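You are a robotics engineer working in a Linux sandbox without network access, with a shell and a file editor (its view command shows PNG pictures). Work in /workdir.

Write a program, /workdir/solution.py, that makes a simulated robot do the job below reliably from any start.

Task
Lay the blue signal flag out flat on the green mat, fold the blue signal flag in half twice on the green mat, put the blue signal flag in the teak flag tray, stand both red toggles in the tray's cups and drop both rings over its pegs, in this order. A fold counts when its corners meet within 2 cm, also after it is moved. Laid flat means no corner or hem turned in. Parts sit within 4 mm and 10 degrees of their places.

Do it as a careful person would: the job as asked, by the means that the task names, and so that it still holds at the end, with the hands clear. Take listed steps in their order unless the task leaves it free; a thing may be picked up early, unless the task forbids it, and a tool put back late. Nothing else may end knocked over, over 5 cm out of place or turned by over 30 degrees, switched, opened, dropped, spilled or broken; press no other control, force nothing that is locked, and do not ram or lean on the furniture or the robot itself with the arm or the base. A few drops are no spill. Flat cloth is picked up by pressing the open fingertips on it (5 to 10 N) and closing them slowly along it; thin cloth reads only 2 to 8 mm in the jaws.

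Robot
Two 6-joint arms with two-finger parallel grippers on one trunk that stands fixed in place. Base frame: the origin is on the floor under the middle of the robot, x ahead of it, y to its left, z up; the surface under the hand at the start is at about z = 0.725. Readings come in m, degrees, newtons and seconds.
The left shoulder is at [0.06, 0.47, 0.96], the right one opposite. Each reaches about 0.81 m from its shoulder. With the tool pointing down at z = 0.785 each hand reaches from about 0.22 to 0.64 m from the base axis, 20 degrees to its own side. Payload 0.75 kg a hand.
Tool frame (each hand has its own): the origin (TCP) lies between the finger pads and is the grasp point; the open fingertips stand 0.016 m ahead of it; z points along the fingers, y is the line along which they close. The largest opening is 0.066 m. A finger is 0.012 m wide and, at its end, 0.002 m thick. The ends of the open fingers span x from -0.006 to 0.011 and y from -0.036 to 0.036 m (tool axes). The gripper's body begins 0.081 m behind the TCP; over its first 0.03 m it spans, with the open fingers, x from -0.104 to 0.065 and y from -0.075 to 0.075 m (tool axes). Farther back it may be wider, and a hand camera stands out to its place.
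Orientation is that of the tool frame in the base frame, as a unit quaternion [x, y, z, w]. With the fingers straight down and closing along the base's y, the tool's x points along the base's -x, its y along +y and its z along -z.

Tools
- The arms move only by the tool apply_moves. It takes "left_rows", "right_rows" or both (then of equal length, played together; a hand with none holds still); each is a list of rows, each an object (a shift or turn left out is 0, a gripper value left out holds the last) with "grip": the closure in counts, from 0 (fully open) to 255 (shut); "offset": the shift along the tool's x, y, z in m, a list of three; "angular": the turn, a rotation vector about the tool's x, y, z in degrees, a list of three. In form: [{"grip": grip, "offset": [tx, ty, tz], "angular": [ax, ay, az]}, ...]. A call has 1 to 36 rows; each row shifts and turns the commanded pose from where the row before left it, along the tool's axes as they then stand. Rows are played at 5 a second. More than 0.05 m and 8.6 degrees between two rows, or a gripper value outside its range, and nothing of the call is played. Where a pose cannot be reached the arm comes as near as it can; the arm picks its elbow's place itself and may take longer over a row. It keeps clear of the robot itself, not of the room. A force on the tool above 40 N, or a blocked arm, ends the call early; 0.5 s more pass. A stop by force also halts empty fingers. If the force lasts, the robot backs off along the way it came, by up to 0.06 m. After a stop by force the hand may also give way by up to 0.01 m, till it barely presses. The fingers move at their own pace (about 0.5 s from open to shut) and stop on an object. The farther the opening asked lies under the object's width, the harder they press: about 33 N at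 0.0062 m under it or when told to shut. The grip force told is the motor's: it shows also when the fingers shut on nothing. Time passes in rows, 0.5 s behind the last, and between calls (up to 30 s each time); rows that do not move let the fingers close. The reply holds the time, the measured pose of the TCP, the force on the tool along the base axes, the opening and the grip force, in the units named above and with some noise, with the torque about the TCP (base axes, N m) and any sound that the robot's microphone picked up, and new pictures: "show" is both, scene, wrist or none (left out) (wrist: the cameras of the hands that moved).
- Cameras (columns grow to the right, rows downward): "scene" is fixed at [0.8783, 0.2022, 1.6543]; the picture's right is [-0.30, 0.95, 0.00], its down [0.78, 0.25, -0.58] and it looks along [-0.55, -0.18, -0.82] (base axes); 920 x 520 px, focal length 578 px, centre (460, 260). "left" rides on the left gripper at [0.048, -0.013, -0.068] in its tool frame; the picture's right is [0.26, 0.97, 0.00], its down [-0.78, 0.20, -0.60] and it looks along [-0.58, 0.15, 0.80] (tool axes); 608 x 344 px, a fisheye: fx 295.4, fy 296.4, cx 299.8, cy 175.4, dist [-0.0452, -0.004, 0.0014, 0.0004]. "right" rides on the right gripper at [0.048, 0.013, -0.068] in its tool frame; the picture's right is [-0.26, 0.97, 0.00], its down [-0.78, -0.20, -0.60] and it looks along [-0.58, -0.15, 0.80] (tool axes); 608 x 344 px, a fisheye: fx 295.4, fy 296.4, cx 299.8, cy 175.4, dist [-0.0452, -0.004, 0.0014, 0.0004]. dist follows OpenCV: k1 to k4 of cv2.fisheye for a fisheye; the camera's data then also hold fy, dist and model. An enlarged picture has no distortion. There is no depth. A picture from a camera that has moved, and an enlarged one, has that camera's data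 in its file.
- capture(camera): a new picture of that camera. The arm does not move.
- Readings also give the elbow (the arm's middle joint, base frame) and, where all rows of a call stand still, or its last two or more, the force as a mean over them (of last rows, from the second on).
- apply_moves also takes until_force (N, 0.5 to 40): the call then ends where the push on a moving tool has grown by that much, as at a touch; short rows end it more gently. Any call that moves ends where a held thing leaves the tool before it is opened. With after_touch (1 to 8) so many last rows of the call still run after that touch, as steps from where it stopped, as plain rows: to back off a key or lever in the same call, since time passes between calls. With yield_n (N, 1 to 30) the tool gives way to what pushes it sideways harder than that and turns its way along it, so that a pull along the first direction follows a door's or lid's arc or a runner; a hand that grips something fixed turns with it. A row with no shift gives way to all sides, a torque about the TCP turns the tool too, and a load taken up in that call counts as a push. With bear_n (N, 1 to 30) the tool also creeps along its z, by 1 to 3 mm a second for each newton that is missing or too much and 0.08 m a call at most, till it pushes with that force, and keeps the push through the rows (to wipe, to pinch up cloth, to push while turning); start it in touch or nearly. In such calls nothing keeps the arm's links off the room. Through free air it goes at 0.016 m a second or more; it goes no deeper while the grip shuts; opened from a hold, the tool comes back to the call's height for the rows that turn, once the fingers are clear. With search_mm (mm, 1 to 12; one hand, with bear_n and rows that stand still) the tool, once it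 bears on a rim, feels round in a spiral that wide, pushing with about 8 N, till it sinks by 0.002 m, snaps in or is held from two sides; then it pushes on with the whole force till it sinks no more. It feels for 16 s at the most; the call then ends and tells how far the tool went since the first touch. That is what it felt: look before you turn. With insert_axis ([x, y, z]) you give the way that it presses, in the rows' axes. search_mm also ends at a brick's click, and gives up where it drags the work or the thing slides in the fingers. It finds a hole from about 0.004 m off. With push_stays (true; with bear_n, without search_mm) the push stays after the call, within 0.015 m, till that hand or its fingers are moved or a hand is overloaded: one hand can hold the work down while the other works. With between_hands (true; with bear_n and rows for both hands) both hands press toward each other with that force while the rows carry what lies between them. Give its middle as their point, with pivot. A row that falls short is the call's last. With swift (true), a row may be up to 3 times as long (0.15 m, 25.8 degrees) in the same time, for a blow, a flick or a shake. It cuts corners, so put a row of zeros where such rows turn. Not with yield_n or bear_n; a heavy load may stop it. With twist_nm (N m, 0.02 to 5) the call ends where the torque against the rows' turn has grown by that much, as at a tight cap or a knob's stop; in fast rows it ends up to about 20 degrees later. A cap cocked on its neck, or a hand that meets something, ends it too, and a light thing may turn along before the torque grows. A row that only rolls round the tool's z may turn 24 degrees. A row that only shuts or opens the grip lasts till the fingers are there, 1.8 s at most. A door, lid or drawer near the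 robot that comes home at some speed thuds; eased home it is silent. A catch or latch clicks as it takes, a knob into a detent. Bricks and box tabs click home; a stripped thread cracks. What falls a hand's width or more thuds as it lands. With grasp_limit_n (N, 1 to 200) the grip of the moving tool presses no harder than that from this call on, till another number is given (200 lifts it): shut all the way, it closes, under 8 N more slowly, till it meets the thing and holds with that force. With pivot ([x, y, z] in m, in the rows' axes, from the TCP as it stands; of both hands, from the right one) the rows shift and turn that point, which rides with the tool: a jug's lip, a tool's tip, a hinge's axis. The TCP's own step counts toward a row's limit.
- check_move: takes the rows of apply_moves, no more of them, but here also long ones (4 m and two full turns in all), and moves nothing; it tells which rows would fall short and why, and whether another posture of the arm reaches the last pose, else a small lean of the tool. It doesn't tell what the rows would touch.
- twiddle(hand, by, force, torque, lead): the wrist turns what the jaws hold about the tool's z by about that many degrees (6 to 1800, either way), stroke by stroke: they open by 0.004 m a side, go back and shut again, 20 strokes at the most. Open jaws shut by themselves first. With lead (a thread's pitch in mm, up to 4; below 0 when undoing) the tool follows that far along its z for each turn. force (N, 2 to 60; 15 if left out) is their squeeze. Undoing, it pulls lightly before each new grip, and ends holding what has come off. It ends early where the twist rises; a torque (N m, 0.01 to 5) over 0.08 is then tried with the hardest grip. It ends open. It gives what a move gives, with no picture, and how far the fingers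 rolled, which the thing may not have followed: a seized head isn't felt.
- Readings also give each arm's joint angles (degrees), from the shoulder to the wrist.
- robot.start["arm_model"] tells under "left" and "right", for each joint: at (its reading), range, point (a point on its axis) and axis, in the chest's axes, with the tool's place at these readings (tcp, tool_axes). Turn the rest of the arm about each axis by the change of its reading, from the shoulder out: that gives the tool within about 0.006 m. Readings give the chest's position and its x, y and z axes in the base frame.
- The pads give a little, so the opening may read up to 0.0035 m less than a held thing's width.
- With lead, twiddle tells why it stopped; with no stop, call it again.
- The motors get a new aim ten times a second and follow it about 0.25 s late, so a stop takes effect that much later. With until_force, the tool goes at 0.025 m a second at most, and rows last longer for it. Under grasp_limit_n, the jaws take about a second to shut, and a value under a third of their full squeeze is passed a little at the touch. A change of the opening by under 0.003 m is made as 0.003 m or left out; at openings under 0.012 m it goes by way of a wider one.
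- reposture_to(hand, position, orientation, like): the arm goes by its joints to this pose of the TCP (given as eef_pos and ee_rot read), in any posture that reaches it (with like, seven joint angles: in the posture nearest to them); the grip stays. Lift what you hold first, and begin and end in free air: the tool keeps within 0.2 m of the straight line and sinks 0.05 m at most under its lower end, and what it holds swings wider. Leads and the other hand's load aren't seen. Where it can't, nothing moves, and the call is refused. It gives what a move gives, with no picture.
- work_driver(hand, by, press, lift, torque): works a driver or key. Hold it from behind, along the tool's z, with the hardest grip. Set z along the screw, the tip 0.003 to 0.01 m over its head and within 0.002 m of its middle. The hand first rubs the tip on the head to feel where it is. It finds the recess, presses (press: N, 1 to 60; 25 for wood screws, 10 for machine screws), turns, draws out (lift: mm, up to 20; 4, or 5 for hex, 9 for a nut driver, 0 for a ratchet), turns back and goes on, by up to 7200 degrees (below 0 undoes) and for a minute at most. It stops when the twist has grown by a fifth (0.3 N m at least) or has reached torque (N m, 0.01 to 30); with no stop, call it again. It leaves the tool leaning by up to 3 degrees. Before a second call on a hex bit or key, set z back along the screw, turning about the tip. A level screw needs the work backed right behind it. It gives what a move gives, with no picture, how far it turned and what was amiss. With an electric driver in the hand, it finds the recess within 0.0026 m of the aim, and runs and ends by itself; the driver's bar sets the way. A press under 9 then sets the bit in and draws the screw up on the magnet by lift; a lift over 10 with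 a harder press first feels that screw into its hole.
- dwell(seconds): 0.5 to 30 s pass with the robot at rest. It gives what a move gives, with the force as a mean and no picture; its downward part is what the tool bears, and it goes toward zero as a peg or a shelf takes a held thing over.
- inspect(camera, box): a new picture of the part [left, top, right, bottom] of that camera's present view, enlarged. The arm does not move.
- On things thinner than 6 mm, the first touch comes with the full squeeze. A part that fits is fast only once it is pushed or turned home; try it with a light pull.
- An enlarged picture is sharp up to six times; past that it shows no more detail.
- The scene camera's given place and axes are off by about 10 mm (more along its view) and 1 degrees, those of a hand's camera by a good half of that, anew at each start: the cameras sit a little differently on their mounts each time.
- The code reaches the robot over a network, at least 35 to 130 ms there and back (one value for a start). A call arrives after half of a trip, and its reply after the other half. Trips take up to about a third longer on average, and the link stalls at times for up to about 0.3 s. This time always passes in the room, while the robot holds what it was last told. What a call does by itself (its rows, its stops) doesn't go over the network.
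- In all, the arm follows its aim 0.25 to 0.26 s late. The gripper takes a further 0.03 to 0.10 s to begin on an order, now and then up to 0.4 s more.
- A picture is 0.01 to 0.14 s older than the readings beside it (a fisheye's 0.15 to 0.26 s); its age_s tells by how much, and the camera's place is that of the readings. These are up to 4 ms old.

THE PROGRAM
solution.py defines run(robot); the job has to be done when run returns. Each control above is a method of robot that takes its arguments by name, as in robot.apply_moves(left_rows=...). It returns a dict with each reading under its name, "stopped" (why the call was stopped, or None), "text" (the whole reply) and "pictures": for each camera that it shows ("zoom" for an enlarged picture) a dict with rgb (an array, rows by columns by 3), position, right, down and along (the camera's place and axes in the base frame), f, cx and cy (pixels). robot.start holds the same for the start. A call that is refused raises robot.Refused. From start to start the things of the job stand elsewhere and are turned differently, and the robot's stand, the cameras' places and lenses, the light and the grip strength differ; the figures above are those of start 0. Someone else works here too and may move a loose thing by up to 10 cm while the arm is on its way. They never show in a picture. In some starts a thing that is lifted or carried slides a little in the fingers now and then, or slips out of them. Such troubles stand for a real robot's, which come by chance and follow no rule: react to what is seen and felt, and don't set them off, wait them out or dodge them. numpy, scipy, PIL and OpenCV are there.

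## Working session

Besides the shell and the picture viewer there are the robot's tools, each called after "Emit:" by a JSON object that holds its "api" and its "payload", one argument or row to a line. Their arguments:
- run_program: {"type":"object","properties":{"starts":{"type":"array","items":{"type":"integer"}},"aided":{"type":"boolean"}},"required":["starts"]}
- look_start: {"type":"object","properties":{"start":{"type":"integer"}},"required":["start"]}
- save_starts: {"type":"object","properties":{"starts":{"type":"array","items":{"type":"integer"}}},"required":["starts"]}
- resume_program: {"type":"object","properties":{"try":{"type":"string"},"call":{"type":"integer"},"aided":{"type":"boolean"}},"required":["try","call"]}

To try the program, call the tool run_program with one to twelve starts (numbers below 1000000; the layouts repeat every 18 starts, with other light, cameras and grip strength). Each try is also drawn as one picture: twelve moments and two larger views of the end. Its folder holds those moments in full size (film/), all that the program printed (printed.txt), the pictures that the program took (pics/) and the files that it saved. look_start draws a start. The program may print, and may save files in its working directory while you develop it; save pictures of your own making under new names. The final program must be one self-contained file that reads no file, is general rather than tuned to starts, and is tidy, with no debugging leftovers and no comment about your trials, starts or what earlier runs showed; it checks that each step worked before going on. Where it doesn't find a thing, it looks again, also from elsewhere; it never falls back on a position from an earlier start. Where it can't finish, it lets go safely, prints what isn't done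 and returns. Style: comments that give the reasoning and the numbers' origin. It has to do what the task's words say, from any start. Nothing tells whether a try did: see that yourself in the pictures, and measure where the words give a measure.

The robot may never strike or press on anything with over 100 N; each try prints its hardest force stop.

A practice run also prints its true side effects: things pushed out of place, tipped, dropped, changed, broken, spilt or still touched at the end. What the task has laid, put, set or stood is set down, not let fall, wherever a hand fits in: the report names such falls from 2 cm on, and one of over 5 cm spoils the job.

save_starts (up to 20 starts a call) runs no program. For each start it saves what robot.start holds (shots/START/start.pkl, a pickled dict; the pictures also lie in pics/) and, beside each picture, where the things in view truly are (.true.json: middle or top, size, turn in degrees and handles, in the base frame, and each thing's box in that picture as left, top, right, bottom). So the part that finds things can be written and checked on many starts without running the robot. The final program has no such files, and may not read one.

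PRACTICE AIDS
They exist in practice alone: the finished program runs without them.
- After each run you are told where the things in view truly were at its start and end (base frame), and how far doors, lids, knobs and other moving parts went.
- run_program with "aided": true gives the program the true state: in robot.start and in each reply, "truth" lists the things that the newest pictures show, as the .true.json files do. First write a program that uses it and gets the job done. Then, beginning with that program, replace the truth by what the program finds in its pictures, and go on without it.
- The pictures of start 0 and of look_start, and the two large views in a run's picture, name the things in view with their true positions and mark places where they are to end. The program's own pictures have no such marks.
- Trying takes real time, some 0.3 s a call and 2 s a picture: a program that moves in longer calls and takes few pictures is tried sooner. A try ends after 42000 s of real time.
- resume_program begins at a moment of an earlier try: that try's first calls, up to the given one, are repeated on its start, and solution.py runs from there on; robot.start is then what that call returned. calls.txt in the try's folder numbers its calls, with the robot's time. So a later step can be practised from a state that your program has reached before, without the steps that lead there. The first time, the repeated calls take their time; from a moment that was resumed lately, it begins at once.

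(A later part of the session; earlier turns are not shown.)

```bash
cd /workdir; cat src/00_head.py src/10_geom.py src/20_arm.py src/25_clear.py
```

```text
"""Spread and fold the signal flag, stow it in the tray, then stow toggles and rings."""
import itertools

import cv2
import numpy as np
from scipy import ndimage
from scipy.optimize import least_squares
from scipy.spatial.transform import Rotation

TABLE = 0.725                      # height of the table top, from the job sheet
MAT = np.array([0.38, 0.46])       # the green mat, measured: depth and width
TIP = 0.016                        # the fingertips stand this far ahead of the TCP
JAW = 0.066                        # largest opening
UP = np.array([0.0, 0.0, 1.0])


class Trouble(Exception):
    """A step did not work and the program has no further way to try it."""
# ---------------------------------------------------------------- geometry

def unit(v):
    v = np.asarray(v, float)
    return v / (np.linalg.norm(v, axis=-1, keepdims=True) + 1e-12)


def turn(rotvec):
    return cv2.Rodrigues(np.asarray(rotvec, float))[0]


def rotvec(R):
    return Rotation.from_matrix(R).as_rotvec()


def frame(R, p):
    T = np.eye(4)
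    T[:3, :3], T[:3, 3] = R, p
    return T


def inverse(T):
    return frame(T[:3, :3].T, -T[:3, :3].T @ T[:3, 3])


def apply(T, points):
    return np.asarray(points, float) @ T[:3, :3].T + T[:3, 3]


def nudge(six):
    """A small rigid motion: rotation vector, then shift."""
    return frame(turn(six[:3]), six[3:])


def shifted(T, shift):
    return frame(T[:3, :3], T[:3, 3] + shift)


def between(A, B, s):
    """The pose a share s of the way from A to B."""
    R = A[:3, :3] @ turn(s * rotvec(A[:3, :3].T @ B[:3, :3]))
    return frame(R, (1 - s) * A[:3, 3] + s * B[:3, 3])


def heading(degrees):
    a = np.radians(degrees)
    return np.array([np.cos(a), np.sin(a), 0.0])


def bearing(v):
    return np.degrees(np.arctan2(v[1], v[0]))


def wrapped(degrees, period=360.0):
    return (degrees + period / 2) % period - period / 2


def at(xy, z):
    return np.array([xy[0], xy[1], z], float)


def attitude(yaw, lean=0.0, roll=0.0):
    """Tool axes for fingers that point down and lean toward the bearing yaw.

    The jaws close square to that bearing, and the hand camera looks along it.
    """
    fingers_down = np.diag([-1.0, 1.0, -1.0])
    return Rotation.from_euler("ZYX", [yaw, -lean, roll], degrees=True).as_matrix() @ fingers_down


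def tips_at(point, R):
    """The tool pose that puts the middle of the fingertips on a point."""
    return frame(R, np.asarray(point, float) - TIP * R[:, 2])


def tips_of(T):
    return T[:3, 3] + TIP * T[:3, 2]


# ---------------------------------------------------------------- pictures

class View:
    """A picture with its lens and the camera's calibrated pose."""

    def __init__(self, picture, owner, joints=None):
        self.rgb = (np.asarray(picture["rgb"]) * owner.balance).astype(np.float32)
        self.focal = np.array([picture["f"], picture.get("fy", picture["f"])])
        self.centre = np.array([picture["cx"], picture["cy"]]) - 0.5
        self.dist = picture["dist"] if picture.get("model") == "fisheye" else None
        u, _, v = np.linalg.svd(np.array([picture[k] for k in ("right", "down", "along")]).T)
        self.told = frame(u @ v, picture["position"])
        self.owner, self.joints = owner, joints
        self.place()

    def place(self):
        self.pose = self.owner.camera_pose(self.told, self.joints)
        self.eye = self.pose[:3, 3]

    def _bend(self, angle):
        return 1 + sum(k * angle ** (2 * i + 2) for i, k in enumerate(self.dist))

    def own_rays(self, pixels):
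        xy = (np.asarray(pixels, float) - self.centre) / self.focal
        if self.dist is None:
            return unit(np.concatenate([xy, np.ones_like(xy[..., :1])], -1))
        angle = bent = np.linalg.norm(xy, axis=-1, keepdims=True)
        for _ in range(8):
            angle = bent / self._bend(angle)
        return np.concatenate([unit(xy) * np.sin(angle), np.cos(angle)], -1)

    def rays(self, pixels):
        return self.own_rays(pixels) @ self.pose[:3, :3].T

    def on_level(self, pixels, z):
        d = self.rays(pixels)
        return self.eye + d * (z - self.eye[2]) / np.minimum(d[..., 2:], -1e-3)

    def pixels(self, points):
        c = apply(inverse(self.pose), points)
        if self.dist is None:
            return c[..., :2] / np.maximum(c[..., 2:], 1e-3) * self.focal + self.centre
        angle = np.arctan2(np.linalg.norm(c[..., :2], axis=-1, keepdims=True), c[..., 2:])
        return unit(c[..., :2]) * angle * self._bend(angle) * self.focal + self.centre

    def shows(self, points, margin=0):
        p = self.pixels(points)
        size = np.array(self.rgb.shape[1::-1])
        return np.all((p >= margin) & (p <= size - 1 - margin), axis=-1)


class Plan:
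    """A picture redrawn as seen from straight above, on the level z."""

    def __init__(self, view, middle, half, z, step=0.001):
        self.step, self.z = step, z
        self.origin = np.asarray(middle[:2], float) - half
        n = np.round(2 * np.broadcast_to(half, 2) / step).astype(int) + 1
        grid = np.stack(np.meshgrid(np.arange(n[0]), np.arange(n[1])), -1)
        self.points = self.world(grid)
        p = view.pixels(self.points).astype(np.float32)
        self.rgb = cv2.remap(view.rgb, p[..., 0], p[..., 1], cv2.INTER_LINEAR)

    def world(self, cells):
        xy = np.asarray(cells, float) * self.step + self.origin
        return np.concatenate([xy, np.full_like(xy[..., :1], self.z)], -1)

    def cells(self, points):
        return (np.asarray(points, float)[..., :2] - self.origin) / self.step


def sample(image, pixels):
    """Bilinear values of an image at pixel positions."""
    where = [pixels[..., 1], pixels[..., 0]]
    if image.ndim == 2:
        return ndimage.map_coordinates(image, where, order=1, mode="nearest")
    return np.stack([sample(image[..., k], pixels) for k in range(image.shape[2])], -1)


def smooth(rgb, sigma=1.0):
    return cv2.GaussianBlur(rgb.astype(np.float32), (0, 0), sigma)


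def edges(grey, least):
    """Sub-pixel edge points of a smooth image, with normals toward the brighter side."""
    gx, gy = cv2.Sobel(grey, cv2.CV_32F, 1, 0) / 8, cv2.Sobel(grey, cv2.CV_32F, 0, 1) / 8
    slope = np.hypot(gx, gy)
    v, u = np.nonzero(slope > least)
    p, n, here = np.c_[u, v].astype(float), unit(np.c_[gx[v, u], gy[v, u]]), slope[v, u]
    a, b = sample(slope, p - n), sample(slope, p + n)
    crest = (here >= a) & (here > b)
    p += n * (0.5 * (a - b) / np.minimum(a + b - 2 * here, -1e-6))[:, None]
    return p[crest], n[crest]


def blobs(mask, least=1):
    """The connected parts of a mask with at least so many pixels, largest first."""
    _, labels, stats, _ = cv2.connectedComponentsWithStats(mask.astype(np.uint8))
    area = stats[:, cv2.CC_STAT_AREA]
    return [labels == i for i in np.argsort(-area) if i > 0 and area[i] >= least]


def disc(radius):
    return cv2.getStructuringElement(cv2.MORPH_ELLIPSE, (2 * radius + 1, 2 * radius + 1))


def opened(mask, radius):
    return cv2.morphologyEx(mask.astype(np.uint8), cv2.MORPH_OPEN, disc(radius)) > 0


def closed(mask, radius):
    return cv2.morphologyEx(mask.astype(np.uint8), cv2.MORPH_CLOSE, disc(radius)) > 0


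def grown(mask, radius):
    return cv2.dilate(mask.astype(np.uint8), disc(radius)) > 0


def channels(rgb):
    return np.moveaxis(np.asarray(rgb, np.float32) + 1, -1, 0)


# Colours are told by ratios of the channels, which hold under any brightness.
def is_green(rgb):
    r, g, b = channels(rgb)
    return (g > 1.15 * r) & (g > 1.08 * b) & (g > 30)


def is_blue(rgb):
    r, g, b = channels(rgb)
    return (b > 1.9 * r) & (b > 1.5 * g) & (b > 40)


def is_red(rgb):
    r, g, b = channels(rgb)
    return (r > 2.0 * g) & (r > 1.8 * b) & (g < 1.45 * b + 6) & (r > 50)


def is_wood(rgb):
    r, g, b = channels(rgb)
    return (r > 1.12 * g) & (g > 1.17 * b) & (r > 1.45 * b) & (r > 35)


def is_brass(rgb):
    r, g, b = channels(rgb)
    return (g > 0.66 * r) & (g < 1.05 * r) & (b < 0.5 * g) & (g > 35)
# ---------------------------------------------------------------- arms and cameras

HAND = 0.2      # from the wrist's centre to the TCP, as in the arm model
# How far each joint trails its command through friction, measured in free air.
STICTION = np.radians([0.17, 0.9, 0.5, 0.3, 0.5, 0.35])
# The torque per radian of lead, from how far the hand gives under a known push.
STIFFNESS = np.array([200.0, 200.0, 170.0, 30.0, 45.0, 30.0])


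class SceneCamera:
    name = "scene"

    def __init__(self):
        self.mount, self.balance = np.zeros(6), np.ones(3)

    def camera_pose(self, told, joints):
        return told @ nudge(self.mount)


class Arm:
    """One arm: its kinematics, its calibration and the pose last commanded.

    The readings come from the motors, so the true pose is that of joints which
    stand off by small constant angles. All callers work in true poses.
    """

    def __init__(self, name, start):
        self.name, self.side = name, 1 if name == "left" else -1
        model = start["arm_model"][name]
        self.real = [j for j, axis in enumerate(model["axis"]) if np.any(axis)]
        chest = frame(np.array(start["chest axes"]).T, start["chest position"])
        self.axes = unit(np.array(model["axis"])[self.real] @ chest[:3, :3].T)
        self.points = apply(chest, np.array(model["point"])[self.real])
        self.zero = np.radians(model["at"])[self.real]
        self.limits = np.radians(model["range"])[self.real]
        u, _, v = np.linalg.svd(np.array(model["tool_axes"]).T)
        self.home = chest @ frame(u @ v, model["tcp"])
        self.shoulder = self.points[1]
        self.offsets, self.mount, self.balance = np.zeros(6), np.zeros(6), np.ones(3)
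        self.joints = self.zero
        self.read(start)
        self.command, self.grip, self.push = self.joints, 0.0, np.zeros(3)

    def read(self, reply):
        def get(key):
            return reply[f"{self.name}_{key}"]
        self.told = frame(Rotation.from_quat(get("ee_rot")).as_matrix(), get("eef_pos"))
        # The pose is read more finely than the joint angles, so these are refined from it.
        self.joints = self.solve(self.told, np.radians(get("joint angles"))[self.real])[0]
        self.width, self.force = get("grip_width"), np.array(get("ft_force"))

    def chain(self, q):
        """Tool pose, joint axes and a point on each axis at the joint angles q."""
        T, axes, points = np.eye(4), [], []
        for axis, point, angle in zip(self.axes, self.points, q - self.zero):
            axes.append(T[:3, :3] @ axis)
            points.append(T[:3, :3] @ point + T[:3, 3])
            R = turn(axis * angle)
            T = T @ frame(R, point - R @ point)
        return T @ self.home, np.array(axes), np.array(points)

    def solve(self, goal, q=None):
        """Joint angles for a tool pose by damped Newton steps, and whether they reach it."""
        q = np.array(self.joints if q is None else q)
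        for _ in range(60):
            T, axes, points = self.chain(q)
            # The hand's length weighs turns against shifts.
            miss = np.r_[goal[:3, 3] - T[:3, 3], HAND * rotvec(goal[:3, :3] @ T[:3, :3].T)]
            if np.linalg.norm(miss) < 5e-5:
                return q, True
            J = np.c_[np.cross(axes, T[:3, 3] - points), HAND * axes].T
            step = np.linalg.solve(J.T @ J + 1e-5 * np.eye(6), J.T @ miss)
            q = np.clip(q + step * min(1, 0.3 / np.abs(step).max()), *self.limits.T)
        return q, False

    def posture(self, goal):
        """The usual joint angles (elbow up, wrist bent down) for a pose, or None."""
        azimuth = self.outward(goal[:3, 3] - HAND * goal[:3, 2])
        roll = wrapped(bearing(goal[:3, 1]) - 90 - azimuth)
        for guess in (roll, roll - 360 * np.sign(roll)):
            q, reached = self.solve(goal, np.radians([-self.side * azimuth, 20, 100, 0, 60,
                                                      self.side * np.clip(guess, -170, 170)]))
            if reached and q[4] > 0:
                return q
        return None

    def error(self, q):
        """What turns a pose as read at the joint angles q into the true one."""
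        return self.chain(q + self.offsets)[0] @ inverse(self.chain(q)[0])

    def camera_pose(self, told, joints):
        return self.error(joints) @ told @ nudge(self.mount)

    @property
    def pose(self):
        return self.chain(self.joints + self.offsets)[0]

    def outward(self, point):
        return bearing(np.asarray(point)[:2] - self.shoulder[:2])

    def stretch(self, goal):
        """Distance from shoulder to wrist; the arm is straight at 0.606 m."""
        return np.linalg.norm(goal[:3, 3] - HAND * goal[:3, 2] - self.shoulder)

    def line(self, goals, counts):
        """Joint angles (as read) along straight lines through true poses."""
        q, last, track = self.joints + self.offsets, self.pose, []
        for goal, n in zip(goals, counts):
            for i in range(n):
                q = self.solve(between(last, goal, (i + 1) / n), q)[0]
                track.append(q - self.offsets)
            last = goal
        return track

    def bend(self, q, force):
        """The lead of each joint that makes the fingertips push with this force."""
        T, axes, points = self.chain(q)
        return np.cross(axes, tips_of(T) - points) @ force / STIFFNESS

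    def commands(self, track, push):
        """Joint commands for a track: each joint is led by as much as friction holds it back.

        The push of the fingertips changes to the new one over the first rows.
        """
        lead = self.command - self.joints - self.bend(self.joints, self.push)
        last, out = self.joints, []
        for i, q in enumerate(track):
            lead = np.clip(lead + 6 * (q - last), -STICTION, STICTION)
            share = min(1, (i + 1) / min(len(track), 3))
            out.append(q + lead + self.bend(q, self.push + share * (push - self.push)))
            last = q
        self.push = push
        return out

    def reckon(self, track):
        """Correct the command, which the robot does not report, after a move in free air.

        Pressing and stops shift it, but a joint that has just moved trails it by its stiction.
        """
        lead = self.command - self.joints
        lately = track[-1] - track[max(len(track) - 4, 0)]
        lead = np.where(np.abs(lately) > 1.5 * STICTION, np.sign(lately) * STICTION, lead)
        self.command = self.joints + np.clip(lead, -2 * STICTION, 2 * STICTION)


class Rig:
    """Both arms and the three cameras behind the robot's calls."""

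    def __init__(self, robot):
        self.robot = robot
        self.left, self.right = self.arms = [Arm(n, robot.start) for n in ("left", "right")]
        self.scene = SceneCamera()
        self.reply = robot.start

    def look(self, camera, box=None):
        if box is None:
            picture = self.robot.capture(camera=camera.name)["pictures"][camera.name]
        else:
            box = [int(round(b)) for b in box]
            picture = self.robot.inspect(camera=camera.name, box=box)["pictures"]["zoom"]
        return View(picture, camera, getattr(camera, "joints", None))

    def play(self, commands, grips=None, **options):
        """Send each arm through its list of joint commands, one row each."""
        rows = {arm: [] for arm in commands}
        for k in range(len(next(iter(commands.values())))):
            ends = {arm: (arm.chain(arm.command)[0], arm.chain(c[k])[0]) for arm, c in commands.items()}
            # A row may shift by 0.05 m and turn by 8.6 degrees; swift ones by three times that.
            scale = 3 if options.get("swift") else 1
            n = max(count_rows(A, B, 0.049 * scale, 0.148 * scale) for A, B in ends.values())
            for arm, (A, B) in ends.items():
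                arm.command = commands[arm][k]
                for i in range(n):
                    step = inverse(between(A, B, i / n)) @ between(A, B, (i + 1) / n)
                    rows[arm].append({"offset": step[:3, 3].round(6).tolist(),
                                      "angular": np.degrees(rotvec(step[:3, :3])).round(4).tolist()})
                    if grips and arm in grips:
                        arm.grip = rows[arm][-1]["grip"] = float(grips[arm][k])
        for first in range(0, len(rows[arm]), 36):
            part = {a.name + "_rows": r[first:first + 36] for a, r in rows.items()}
            self.reply = self.robot.apply_moves(**part, **options)
            for arm in self.arms:
                arm.read(self.reply)
            if self.reply["stopped"]:
                for arm in commands:
                    arm.command = arm.joints
                break
        return self.reply

    def run(self, tracks, rest=0, free=True, jaws=None, push=None, **options):
        """Follow joint tracks, while the jaws go evenly to the given openings."""
        count = len(next(iter(tracks.values())))
        grips = {arm: np.linspace(arm.grip, 255 * (1 - width / JAW), count + 1)[1:]
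                 for arm, width in (jaws or {}).items()}
        commands = {arm: arm.commands(track, push[arm] if push else np.zeros(3))
                    for arm, track in tracks.items()}
        starts = {arm: arm.joints for arm in tracks}
        reply = self.play({arm: c + c[-1:] * rest for arm, c in commands.items()},
                          {arm: np.r_[g, [g[-1]] * rest] for arm, g in grips.items()}, **options)
        if free and not push and not reply["stopped"] and "bear_n" not in options:
            for arm, track in tracks.items():
                arm.reckon([starts[arm]] + track)
        return reply

    def move(self, paths, speed=0.15, **options):
        """Move on straight lines through true poses, the arms in step; speed is in m/s."""
        paths = {arm: p if isinstance(p, list) else [p] for arm, p in paths.items()}
        counts = np.max([[count_rows(A, B, speed / 5, 0.13) for A, B in zip([arm.pose] + p, p)]
                         for arm, p in paths.items()], axis=0)
        return self.run({arm: arm.line(p, counts) for arm, p in paths.items()}, **options)

    def travel(self, goals, height=0.08, **options):
        """Go up till all of each hand is so far above the table, across, and down to the goals."""
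        def raised(T):
            lowest = min(apply(T, BODY_POINTS)[:, 2].min(), tips_of(T)[2] - 0.033 * abs(T[2, 1]))
            return shifted(T, UP * max(0.0, TABLE + height - lowest))
        ways = {arm: [arm.pose, raised(arm.pose), raised(goal), goal] for arm, goal in goals.items()}
        postures = {arm: arm.posture(way[2]) for arm, way in ways.items()}
        if any(q is None for q in postures.values()):
            raise Trouble("a place is out of reach")
        tracks = {arm: [arm.joints] for arm in goals}
        for leg in range(3):
            count = max(count_rows(way[leg], way[leg + 1], 0.046, 0.135) for way in ways.values())
            if all(np.allclose(way[leg], way[leg + 1], atol=0.004) for way in ways.values()) and leg != 1:
                continue
            for arm, way in ways.items():
                q = first = tracks[arm][-1] + arm.offsets
                for share in np.arange(1, count + 1) / count:
                    T = between(way[leg], way[leg + 1], share)
                    if leg == 1:
                        # The joints choose the way round, so that none of them meets its stop.
                        q = first + share * (postures[arm] - first)
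                        T[:3, :3] = arm.chain(q)[0][:3, :3]
                    q = arm.solve(T, q)[0]
                    tracks[arm].append(q - arm.offsets)
        return self.run({arm: track[1:] for arm, track in tracks.items()}, **options)

    def peer(self, goals, height=0.08, **options):
        """Travel to these poses and return what each hand's camera sees there."""
        # The pictures are up to 0.26 s old, so the hands rest a moment first.
        reply = self.travel(goals, height, rest=2, show="wrist", **options)
        return {arm: View(reply["pictures"][arm.name], arm, arm.joints) for arm in goals}

    def close_up(self, camera, view, points):
        """An enlarged picture round these points; view is the camera's present whole picture."""
        pixels, size = view.pixels(np.array(points)), np.array(view.rgb.shape[1::-1])
        low, high = np.clip(pixels.min(0), 0, size - 50), np.clip(pixels.max(0), 50, size)
        return self.look(camera, np.r_[low, np.maximum(high, low + 50)])

    def settle(self, goals, within=0.001, tries=6, level=False):
        """Work off what is left between the hands and their goals; level: sideways only."""
        for _ in range(tries):
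            commands = {}
            for arm, goal in goals.items():
                miss = (tips_of(goal) - tips_of(arm.pose)) * [1, 1, 0.3 if level else 1]
                twist = rotvec(goal[:3, :3] @ arm.pose[:3, :3].T)
                if np.linalg.norm(miss) > within or np.linalg.norm(twist) > 0.02:
                    step = arm.line([goal], [1])[0] - arm.joints
                    lead = arm.command - arm.joints
                    # A joint that has to turn back is first freed of most of its old lead.
                    back = (np.abs(step) > 0.15 * STICTION) & (lead * np.sign(step) < 0.5 * STICTION)
                    lead = np.where(back, 0.5 * STICTION * np.sign(step), lead)
                    commands[arm] = [arm.joints + lead + step]
            if not commands:
                return True
            self.play(commands)
        return False

    def hold(self, arms, rows, jaws=None, **options):
        """Stand still for so many rows, while the jaws go to the given openings."""
        grips = {arm: np.linspace(arm.grip, 255 * (1 - width / JAW), rows + 1)[1:]
                 for arm, width in (jaws or {}).items()}
        return self.play({arm: [arm.command] * rows for arm in arms}, grips, **options)


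def count_rows(A, B, shift, twist):
    """How many rows lead from one pose to another within these steps."""
    return int(np.ceil(max(np.linalg.norm(B[:3, 3] - A[:3, 3]) / shift,
                           np.linalg.norm(rotvec(A[:3, :3].T @ B[:3, :3])) / twist, 1)))
# ---------------------------------------------------------------- reach and clearance

REACH = 0.588                          # the longest stretch of an arm that still leaves it nimble
PLATFORM = np.array([0.18, 0.835])     # front and top of the robot's own platform, as pictured
# The hand as boxes (low corner, high corner) in tool axes, measured in pictures:
# rail, body and wrist, stalk, the box on it, and the camera.
HAND_BOXES = np.array([
    [[-0.028, -0.076, -0.100], [0.028, 0.076, -0.074]],
    [[-0.030, -0.028, -0.225], [0.030, 0.028, -0.074]],
    [[-0.070, -0.020, -0.140], [-0.030, 0.020, -0.100]],
    [[-0.110, -0.026, -0.138], [-0.064, 0.026, -0.094]],
    [[0.028, -0.026, -0.094], [0.063, 0.026, -0.066]]])


def finger_points(opening):
    """Points along the edges of both fingers, which widen and thicken from tip to root."""
    return np.array([[0.0025 + sx * (0.006 + 0.022 * s), sy * (opening / 2 + t * (0.002 + 0.025 * s)),
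                      TIP - 0.075 * s]
                     for s in np.linspace(0, 1, 9) for sx in (-1, 1) for sy in (-1, 1) for t in (0, 1)])


BODY_POINTS = np.array([low + share * (high - low) for low, high in HAND_BOXES
                        for share in itertools.product(np.linspace(0, 1, 4), repeat=3)])


def platform_gap(T):
    p = apply(T, BODY_POINTS)
    return np.maximum(p[:, 0] - PLATFORM[0], p[:, 2] - PLATFORM[1]).min()


def hand_gap(A, B):
    """The least distance between the bodies of two hands."""
    def one_way(T):
        p = apply(T, BODY_POINTS)[:, None]
        out = np.maximum(HAND_BOXES[:, 0] - p, p - HAND_BOXES[:, 1])
        return np.linalg.norm(np.maximum(out, 0), axis=-1).min()
    return min(one_way(inverse(A) @ B), one_way(inverse(B) @ A))
```

```bash
cd /workdir; cat src/30_calib.py src/40_touch.py src/45_flag_sight.py
```

```text
# ---------------------------------------------------------------- calibration on the mat

# The corner of each open fingertip that is nearest to the hand camera, in tool axes.
TIP_CORNERS = np.array([[0.0085, -0.0334, TIP], [0.0085, 0.0334, TIP]])


class Mat:
    """The mat's rectangle: middle x, y and turn. Its axes are ahead and to the left."""

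    def __init__(self, x, y, yaw):
        self.place = np.array([x, y, yaw], float)

    @property
    def pose(self):
        return frame(turn(UP * self.place[2]), at(self.place, TABLE))

    @property
    def corners(self):
        signs = np.array([[-1, -1], [1, -1], [1, 1], [-1, 1]])
        return apply(self.pose, np.c_[signs * MAT / 2, np.zeros(4)])

    def covers(self, points, margin=0.0):
        return np.all(np.abs(apply(inverse(self.pose), points)[..., :2]) < MAT / 2 - margin, axis=-1)


def find_mat(view):
    """The mat as the smallest rectangle round its green, or None."""
    plan = Plan(view, (0.5, 0.0), np.array([0.35, 0.6]), TABLE, 0.003)
    rgb = smooth(plan.rgb)
    parts = blobs(closed(opened(is_green(rgb), 1) | is_blue(rgb), 3))
    if not parts:
        return None
    green = plan.points[parts[0] & is_green(rgb)][:, :2].astype(np.float32)
    if len(green) < 1000:
        return None
    middle, size, angle = cv2.minAreaRect(green)
    if np.abs(np.sort(size) - MAT).max() > 0.06:
        return None
    return Mat(*middle, np.radians(wrapped(angle + (90 if size[0] > size[1] else 0), 180)))


class MatEdges:
    """The points of one picture where green borders on the grey table."""

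    def __init__(self, view):
        self.view = view
        rgb = smooth(view.rgb)
        p, n = edges(rgb[..., 0] + rgb[..., 2], 5)
        inside, outside = sample(rgb, p - 3.5 * n) + 1, sample(rgb, p + 3.5 * n) + 1
        # The table is 1.44 times as bright as the mat in green, and a further 1.23 and
        # 1.19 times in red and blue, whatever the camera's colour cast.
        gain = outside / inside
        gain[:, ::2] /= gain[:, 1:2]
        keep = np.all(np.abs(gain - [1.24, 1.46, 1.19]) < [0.11, 0.22, 0.08], axis=1)
        self.p, self.n, self.table = p[keep][::3], n[keep][::3], outside[keep][::3]
        self.rays = view.own_rays(self.p)
        self.side = np.full(len(self.p), -1)

    def angles(self, corners):
        """The angle by which each point's ray misses each side of the mat."""
        a = apply(inverse(self.view.pose), corners)
        return self.rays @ unit(np.cross(a, np.roll(a, -1, 0))).T

    def match(self, corners, tolerance):
        """Give each point the side of the mat that it runs along, if it is near enough."""
        here, out, along = (self.view.on_level(self.p + d, TABLE)
                            for d in (0, self.n, self.n[:, ::-1] * [-1, 1]))
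        sides = np.roll(corners, -1, 0) - corners
        reach = (here @ sides.T - np.sum(corners * sides, 1)) / np.sum(sides ** 2, 1)
        fits = ((np.abs(unit(along - here) @ unit(sides).T) > 0.93) & (np.abs(reach - 0.5) < 0.6)
                & ((out - here) @ np.cross(sides, UP).T > 0))
        miss = np.where(fits, np.abs(self.angles(corners)), np.inf)
        self.side = np.where(miss.min(1, initial=np.inf) < tolerance, miss.argmin(1), -1)

    def misses(self, corners):
        used = self.side >= 0
        return self.angles(corners)[used, self.side[used]] * 300       # in pixels of a hand camera


def fit_line(points):
    """A line through 2-D points as (normal, offset)."""
    middle = points.mean(0)
    normal = np.linalg.svd(points - middle, full_matrices=False)[2][1]
    return normal, normal @ middle


def find_fingertips(views):
    """Pixels of the two fingertip corners, and the mask of the open fingers.

    Over pictures from several poses only the fingers stay black throughout.
    """
    value = smooth(np.max([v.rgb for v in views], axis=0).max(2), 0.8)
    dark, light = np.percentile(value, 15), np.percentile(value[:100, 200:400], 10)
    black = value < (dark + light) / 2
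    rim, normal = edges(value, 8)
    rim = rim[sample(value, rim - 3 * normal) < (dark + light) / 2]
    tips = []
    # The fingers reach in from both sides; their corners are the extremes up and inward.
    for inward, columns in ((1, slice(120, 300)), (-1, slice(300, 490))):
        window = np.zeros_like(black)
        window[:, columns] = opened(black, 1)[:, columns]
        fingers = blobs(window, 2000)
        if not fingers:
            return None, black
        p = np.argwhere(fingers[0])[:, ::-1]
        way = unit([0.6 * inward, -1])
        corner = p[np.argmax(p @ way)]
        off = rim - corner
        near = np.abs(np.linalg.norm(off, axis=1) - 9) < 5
        flank = off @ [way[1], -way[0]] > 0
        if min(np.sum(near & flank), np.sum(near & ~flank)) < 5:
            return None, black
        normals, offsets = zip(fit_line(rim[near & flank]), fit_line(rim[near & ~flank]))
        tips.append(np.linalg.solve(normals, offsets))
    return np.array(tips), black


def adjust(rig, mat, seen, fingertips):
    """Fit the mat's place, the joint offsets and the camera mounts to all that was seen."""
    # Each unknown with how far it is expected to be off (m and radians); the
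    # figures for joints and mounts follow the robot's data sheet.
    hand_mount = [0.012] * 3 + [0.006] * 3
    unknowns = [(mat, "place", [1.0] * 3), (rig.scene, "mount", [0.02] * 3 + [0.012] * 3)]
    for arm in rig.arms:
        unknowns += [(arm, "offsets", [0.015] * 3 + [0.04] * 3), (arm, "mount", hand_mount)]
    spread = np.concatenate([s for _, _, s in unknowns])
    guess = np.r_[mat.place, np.zeros(len(spread) - 3)]

    def misses(x):
        rest = x * spread + guess
        for owner, name, s in unknowns:
            setattr(owner, name, rest[:len(s)])
            rest = rest[len(s):]
        corners, out = mat.corners, [x]
        for e in seen:
            e.view.place()
            # Play in the joints moves a whole picture, so its points count as a few only.
            out.append(e.misses(corners) * 0.5)
        for view, tool, pixels in fingertips:
            camera = inverse(tool) @ view.told @ nudge(view.owner.mount)
            ahead = unit(apply(inverse(camera), TIP_CORNERS))
            out.append(np.tile((ahead - view.own_rays(pixels)).ravel() * 300, 4))
        return np.concatenate(out)

    x = (np.concatenate([getattr(o, n) for o, n, _ in unknowns]) - guess) / spread
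    for tolerance in (0.16, 0.06, 0.02, 0.008):
        misses(x)
        for e in seen:
            e.match(mat.corners, tolerance)
        x = least_squares(misses, x, loss="soft_l1", x_scale="jac", max_nfev=12).x
    misses(x)


# Poses from which the left hand looks at the mat (the right one mirrors them):
# x, y from the mat's middle line, z, yaw, lean, roll. They differ in every joint,
# so that each joint's offset shows, and they span the places where the hand works.
CALIBRATION_POSES = [
    (0.32, 0.17, 1.00, -10, -15, 0),
    (0.29, 0.16, 0.85, 20, -5, -15),
    (0.30, 0.20, 0.84, -40, 20, 5),
    (0.42, 0.18, 0.85, -125, 0, 0),
    (0.42, 0.21, 0.96, -95, -10, -10),
    (0.45, 0.36, 0.90, -115, 5, 15),
    (0.30, 0.38, 0.85, -65, 10, -10),
]


def calibrate(rig):
    """Find the mat, and with it the true poses of both hands and of all cameras."""
    scene = View(rig.robot.start["pictures"]["scene"], rig.scene)
    mat = find_mat(scene)
    seen, fingertips = [MatEdges(scene)], []
    for x, y, z, yaw, lean, roll in CALIBRATION_POSES:
        # Where the mat lies on the other arm's side, a hand does not follow it all the way.
        poses = {arm: frame(attitude(arm.side * yaw, lean, arm.side * roll),
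                            [x, arm.side * (y + max(arm.side * mat.place[1], -0.03)), z]) for arm in rig.arms}
        reply = rig.move(poses, 0.23, rest=2, show="wrist")
        seen += [MatEdges(View(reply["pictures"][arm.name], arm, arm.joints)) for arm in rig.arms]
    for arm in rig.arms:
        views = [e.view for e in seen if e.view.owner is arm]
        pixels, arm.fingers = find_fingertips(views)
        fingertips.append((views[-1], arm.told, pixels))
    adjust(rig, mat, seen, fingertips)
    for camera in [rig.scene] + rig.arms:
        table = np.vstack([e.table[e.side >= 0] for e in seen if e.view.owner is camera])
        camera.balance = np.median(table[:, 1:2] / table, axis=0)
    return mat
# ---------------------------------------------------------------- handling cloth

def lifted(poses, height):
    return {arm: shifted(T, UP * height) for arm, T in poses.items()}


def tilted(R, way, degrees):
    """Tool axes turned so that the top of the hand leans the given way."""
    return turn(np.cross(UP, way) * np.radians(degrees)) @ R


def rolled(T, angle):
    """The pose with the line between its fingertips so many radians off level."""
    axis = unit(np.cross(T[:3, 1], UP))
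    return tips_at(tips_of(T), turn(axis * (angle - np.arcsin(T[2, 1]))) @ T[:3, :3])


def resting(T):
    """The pose raised so that the lowest edge of leaning fingertips is where their middle was."""
    return shifted(T, -UP * min(x * T[2, 0] for x in (-0.0035, 0.0085)))


def press(rig, goals, force, openings, within=0.002, clear=0.014):
    """Set the fingertips down on their goals, aiming from so far above, and bear on them."""
    goals = {arm: resting(T) for arm, T in goals.items()}
    rig.move(lifted(goals, clear + 0.02), 0.2, jaws=openings)
    rig.move(lifted(goals, clear), 0.06, free=False)
    rig.settle(lifted(goals, clear), within, tries=2, level=True)
    rig.move(lifted(goals, 0.0005), 0.04, free=False)
    bear(rig, list(goals), force)


def bear(rig, arms, force):
    """Push straight down until each hand feels this force."""
    asked = {arm: force for arm in arms}
    for _ in range(4):
        rig.run({arm: [arm.joints] * 2 for arm in arms}, rest=1,
                push={arm: -UP * f for arm, f in asked.items()})
        # On the way down the joints' friction adds about 2 N to the reading.
        felt = {arm: arm.force[2] - 2.0 for arm in arms}
        if all(-0.2 < f / force - 1 < 0.7 for f in felt.values()):
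            return
        asked = {arm: np.clip(asked[arm] + 0.5 * (force - felt[arm]), 0.6 * force, 1.6 * force)
                 for arm in arms}


def let_up(rig, arms):
    """Take the push off first, so that the fingertips rise without plucking at the cloth."""
    rig.run({arm: [arm.joints] * 2 for arm in arms}, push={arm: -UP for arm in arms})
    rig.move({arm: [shifted(arm.pose, UP * h) for h in (0.004, 0.008, 0.035)] for arm in arms}, 0.1)


def levelling(arm, slope):
    """The command that gives the line between the fingertips this slope, by the wrist alone."""
    T, axes, _ = arm.chain(arm.joints + arm.offsets)
    step = np.linalg.solve(axes[3:].T, (slope - np.arcsin(T[2, 1])) * unit(np.cross(T[:3, 1], UP)))
    lead = step + STICTION[3:] * np.clip(step / 0.003, -1, 1)
    return np.r_[arm.command[:3], (arm.joints + arm.bend(arm.joints, arm.push))[3:] + lead]


def stroke(rig, goals, force, stages, within=0.002, clear=0.014):
    """Bear on the cloth with both fingertips and slide them through stages of openings.

    Half a degree of slope would lift one fingertip off the cloth, so it is
    corrected between the stages. Each stage lists the openings of its rows.
    """
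    slopes = {arm: np.arcsin(T[2, 1]) for arm, T in goals.items()}
    press(rig, goals, force, {arm: stages[arm][0][0] for arm in goals}, within, clear)
    for stage in zip(*(stages[arm] for arm in goals)):
        for _ in range(3):
            reply = rig.play({arm: [levelling(arm, slopes[arm])] * len(stage[0]) for arm in goals},
                             {arm: 255 * (1 - np.array(w) / JAW) for arm, w in zip(goals, stage)})
            dbg('stroke', rig, goals, slopes)
            if not reply["stopped"]:
                break
            # Cloth that creeps under the pads can read as a slip, which ends the call and the push.
            for arm in goals:
                arm.push = np.zeros(3)
            stage = [w[-1:] for w in stage]
            bear(rig, list(goals), force)


def dipped(T, way, dip, opening):
    """The pose with the fingertip on the given side lower than the other one by dip."""
    return rolled(T, -dip / opening * np.sign(T[:3, 1] @ way))


def drag(rig, goals, force, speed=0.05):
    """Slide the bearing fingertips to new places; the cloth goes with them."""
    ways = {arm: (tips_of(T) - tips_of(arm.pose)) * [1, 1, 0] for arm, T in goals.items()}
    # The cloth's friction on the mat is about half of the push.
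    push = {arm: force * (0.5 * d / (np.linalg.norm(d) + 0.004) - UP) for arm, d in ways.items()}
    rig.move({arm: tips_at(at(tips_of(T), tips_of(arm.pose)[2]), T[:3, :3])
              for arm, T in goals.items()}, speed, push=push)


def lay_down(rig, poses, way, sweep):
    """Let go of a hem that was carried this way, and brush it on so that it falls forward."""
    opening = 0.012
    # The front finger stays where it is; the one behind steps back.
    poses = {arm: shifted(T, -T[:3, 1] * np.sign(T[:3, 1] @ way) * opening / 2)
             for arm, T in poses.items()}
    rig.move(poses, 0.04, jaws={arm: opening for arm in poses}, rest=1)
    dbg('state', rig, 'open', list(poses))
    paths = {}
    for arm, T in poses.items():
        tilt = np.degrees(np.arcsin(T[:3, 2] @ -way))
        for upright in (0.7 * tilt, tilt, tilt + 10, tilt + 20):
            end = tips_at(at(tips_of(T) + way * sweep, TABLE + 0.014), tilted(T[:3, :3], way, -upright))
            if platform_gap(end) > 0.012 and arm.stretch(end) < REACH:
                break
        paths[arm] = [end, shifted(end, UP * 0.04)]
    rig.move(paths, 0.06)
# ---------------------------------------------------------------- seeing the flag

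FLAG = np.array([0.300, 0.378])    # depth and width of the spread flag, measured
HOIST = 0.024                      # width of the white strip along its left hem
# The corners' order: near left, near right, far right, far left.
DIAGONALS = np.array([[-1, 1, 0], [-1, -1, 0], [1, -1, 0], [1, 1, 0]])


class Border:
    """Where the flag ends in a picture: points on the table, with outward normals.

    White is much like the grey table, so it counts as flag only on a given mat.
    """

    def __init__(self, view, middle, half, step, mat=None):
        plan = Plan(view, middle, half, TABLE + 0.001, step)
        rgb = smooth(plan.rgb)
        cloth, green = is_blue(rgb), is_green(rgb)
        if mat is not None and green.any():
            white = ~green & (rgb.min(2) > 0.95 * np.median(rgb[green, 1]))
            cloth = closed(cloth | white & mat.covers(plan.points, 0.003), 3)
        cloth = sum(blobs(opened(cloth, 1), 3e-4 / step ** 2), np.zeros(cloth.shape))
        p, n = edges(smooth(255 * cloth, 1.5), 20)
        inside, outside = (sample(rgb, p + n * d / step) for d in (0.005, -0.005))
        # Where the black robot lies outside, it only hides the flag.
        free = is_green(outside) | (outside[:, 0] > 0.6 * inside[:, 2])
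        self.points = plan.world(p[free]) * [1, 1, 0] + TABLE * UP
        self.normals = np.c_[-n[free], np.zeros(free.sum())]
        self.step = step

    def extreme(self, way):
        return self.points[np.argmax(self.points @ way)] if len(self.points) else None

    def hem(self, start, along, out, length, within):
        """The hem that runs about so from start, as (point, direction), or None."""
        s, d = (self.points - start) @ along, (self.points - start) @ out
        keep = (self.normals @ out > 0.85) & (s > 0.005) & (s < length) & (np.abs(d) < within)
        s, d = s[keep], d[keep]
        if len(s) < 5:
            return None
        # Of all slopes up to 11 degrees, take the line that has most points within 1.5 mm.
        offsets = np.sort(d - np.linspace(-0.2, 0.2, 21)[:, None] * s)
        votes = np.array([np.searchsorted(o, o + 0.003) - np.arange(len(o)) for o in offsets])
        i, j = np.unravel_index(np.argmax(votes), votes.shape)
        on = np.abs(d - (i - 10) * 0.02 * s - offsets[i, j] - 0.0015) < 0.002
        if on.sum() * self.step < max(0.012, 0.2 * length):
            return None
        s, d = s[on], d[on]
        # A short piece tells little about the slope, which then stays as expected.
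        slope = np.mean((s - s.mean()) * d) / (s.var() + 0.008 ** 2)
        return start + (d.mean() - slope * s.mean()) * out, unit(along + slope * out)


class Corner:
    """A corner of the flag, with the directions in which its side hem and cross hem leave it."""

    def __init__(self, point, along, inward):
        self.point, self.along, self.inward = at(point, TABLE), unit(along), unit(inward)

    def spot(self, along, inward, height=0.0):
        return self.point + along * self.along + inward * self.inward + height * UP

    def seen(self, view, within=0.025, lengths=(0.1, 0.1)):
        """This corner as the picture shows it, where the lines of its hems cross; or None.

        A curled tip misleads, so the lines are better than the tip itself.
        """
        strip = HOIST if self.inward[1] < 0 else 0.0
        border = Border(view, self.spot(0.04, 0.04 + strip), 0.1, 0.0007)
        start = self.spot(0, strip)
        side = border.hem(start, self.along, -self.inward, lengths[0], within)
        cross = border.hem(start, self.inward, -self.along, lengths[1], within)
        if side is None or cross is None:
            return None
        steps = np.linalg.solve(np.c_[side[1], -cross[1]][:2], (cross[0] - side[0])[:2])
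        return Corner(side[0] + steps[0] * side[1] - strip * cross[1], side[1], cross[1])

    def upper(self, view):
        """Where an upper layer's corner lies inside this one, as (along, inward), or None.

        The cut edge of a side hem shows as a hairline: pale on blue, and blue on white.
        """
        white = self.inward[1] < 0
        s, d = np.meshgrid(np.arange(-0.004, 0.06, 0.0002),
                           np.arange(-0.004, HOIST - 0.006 if white else 0.022, 0.0002))
        points = self.spot(s[..., None], d[..., None], 0.003)
        rgb = smooth(sample(view.rgb, view.pixels(points)), 0.8)
        r, g, b = channels(rgb)
        tint = (b - r) / b if white else r / b
        ground = cv2.morphologyEx(tint, cv2.MORPH_OPEN, disc(4))
        if white:
            cloth = (ground < 0.15) & ~is_green(rgb) & (g > 0.5 * np.percentile(g, 90))
        else:
            cloth = (ground < 0.5) & (b > 0.5 * np.percentile(b, 90))
        hair = (tint - ground > 0.045) & ~grown(~closed(cloth, 3), 4)
        lines = [part & hair for part in blobs(grown(hair, 3))]
        lines = [line for line in lines if np.hypot(np.ptp(s[line]), np.ptp(d[line])) > 0.007]
        if not lines:
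            return None
        line = np.any(lines, axis=0)
        end = line & (s < s[line].min() + 0.001)
        return np.array([s[end].min(), d[end].mean()])


def corners_from(points):
    """The four corners of a quadrilateral, given as points in the usual order."""
    return [Corner(points[i], points[3 - i] - points[i], points[i ^ 1] - points[i]) for i in range(4)]


def rough_flag(rig, mat):
    """The flag's corners from the scene camera, as its farthest points along the diagonals."""
    border = Border(rig.look(rig.scene), (0.48, 0.0), np.array([0.29, 0.48]), 0.002, mat)
    if len(border.points) < 100:
        return None
    return corners_from([border.extreme(way) for way in DIAGONALS])
```

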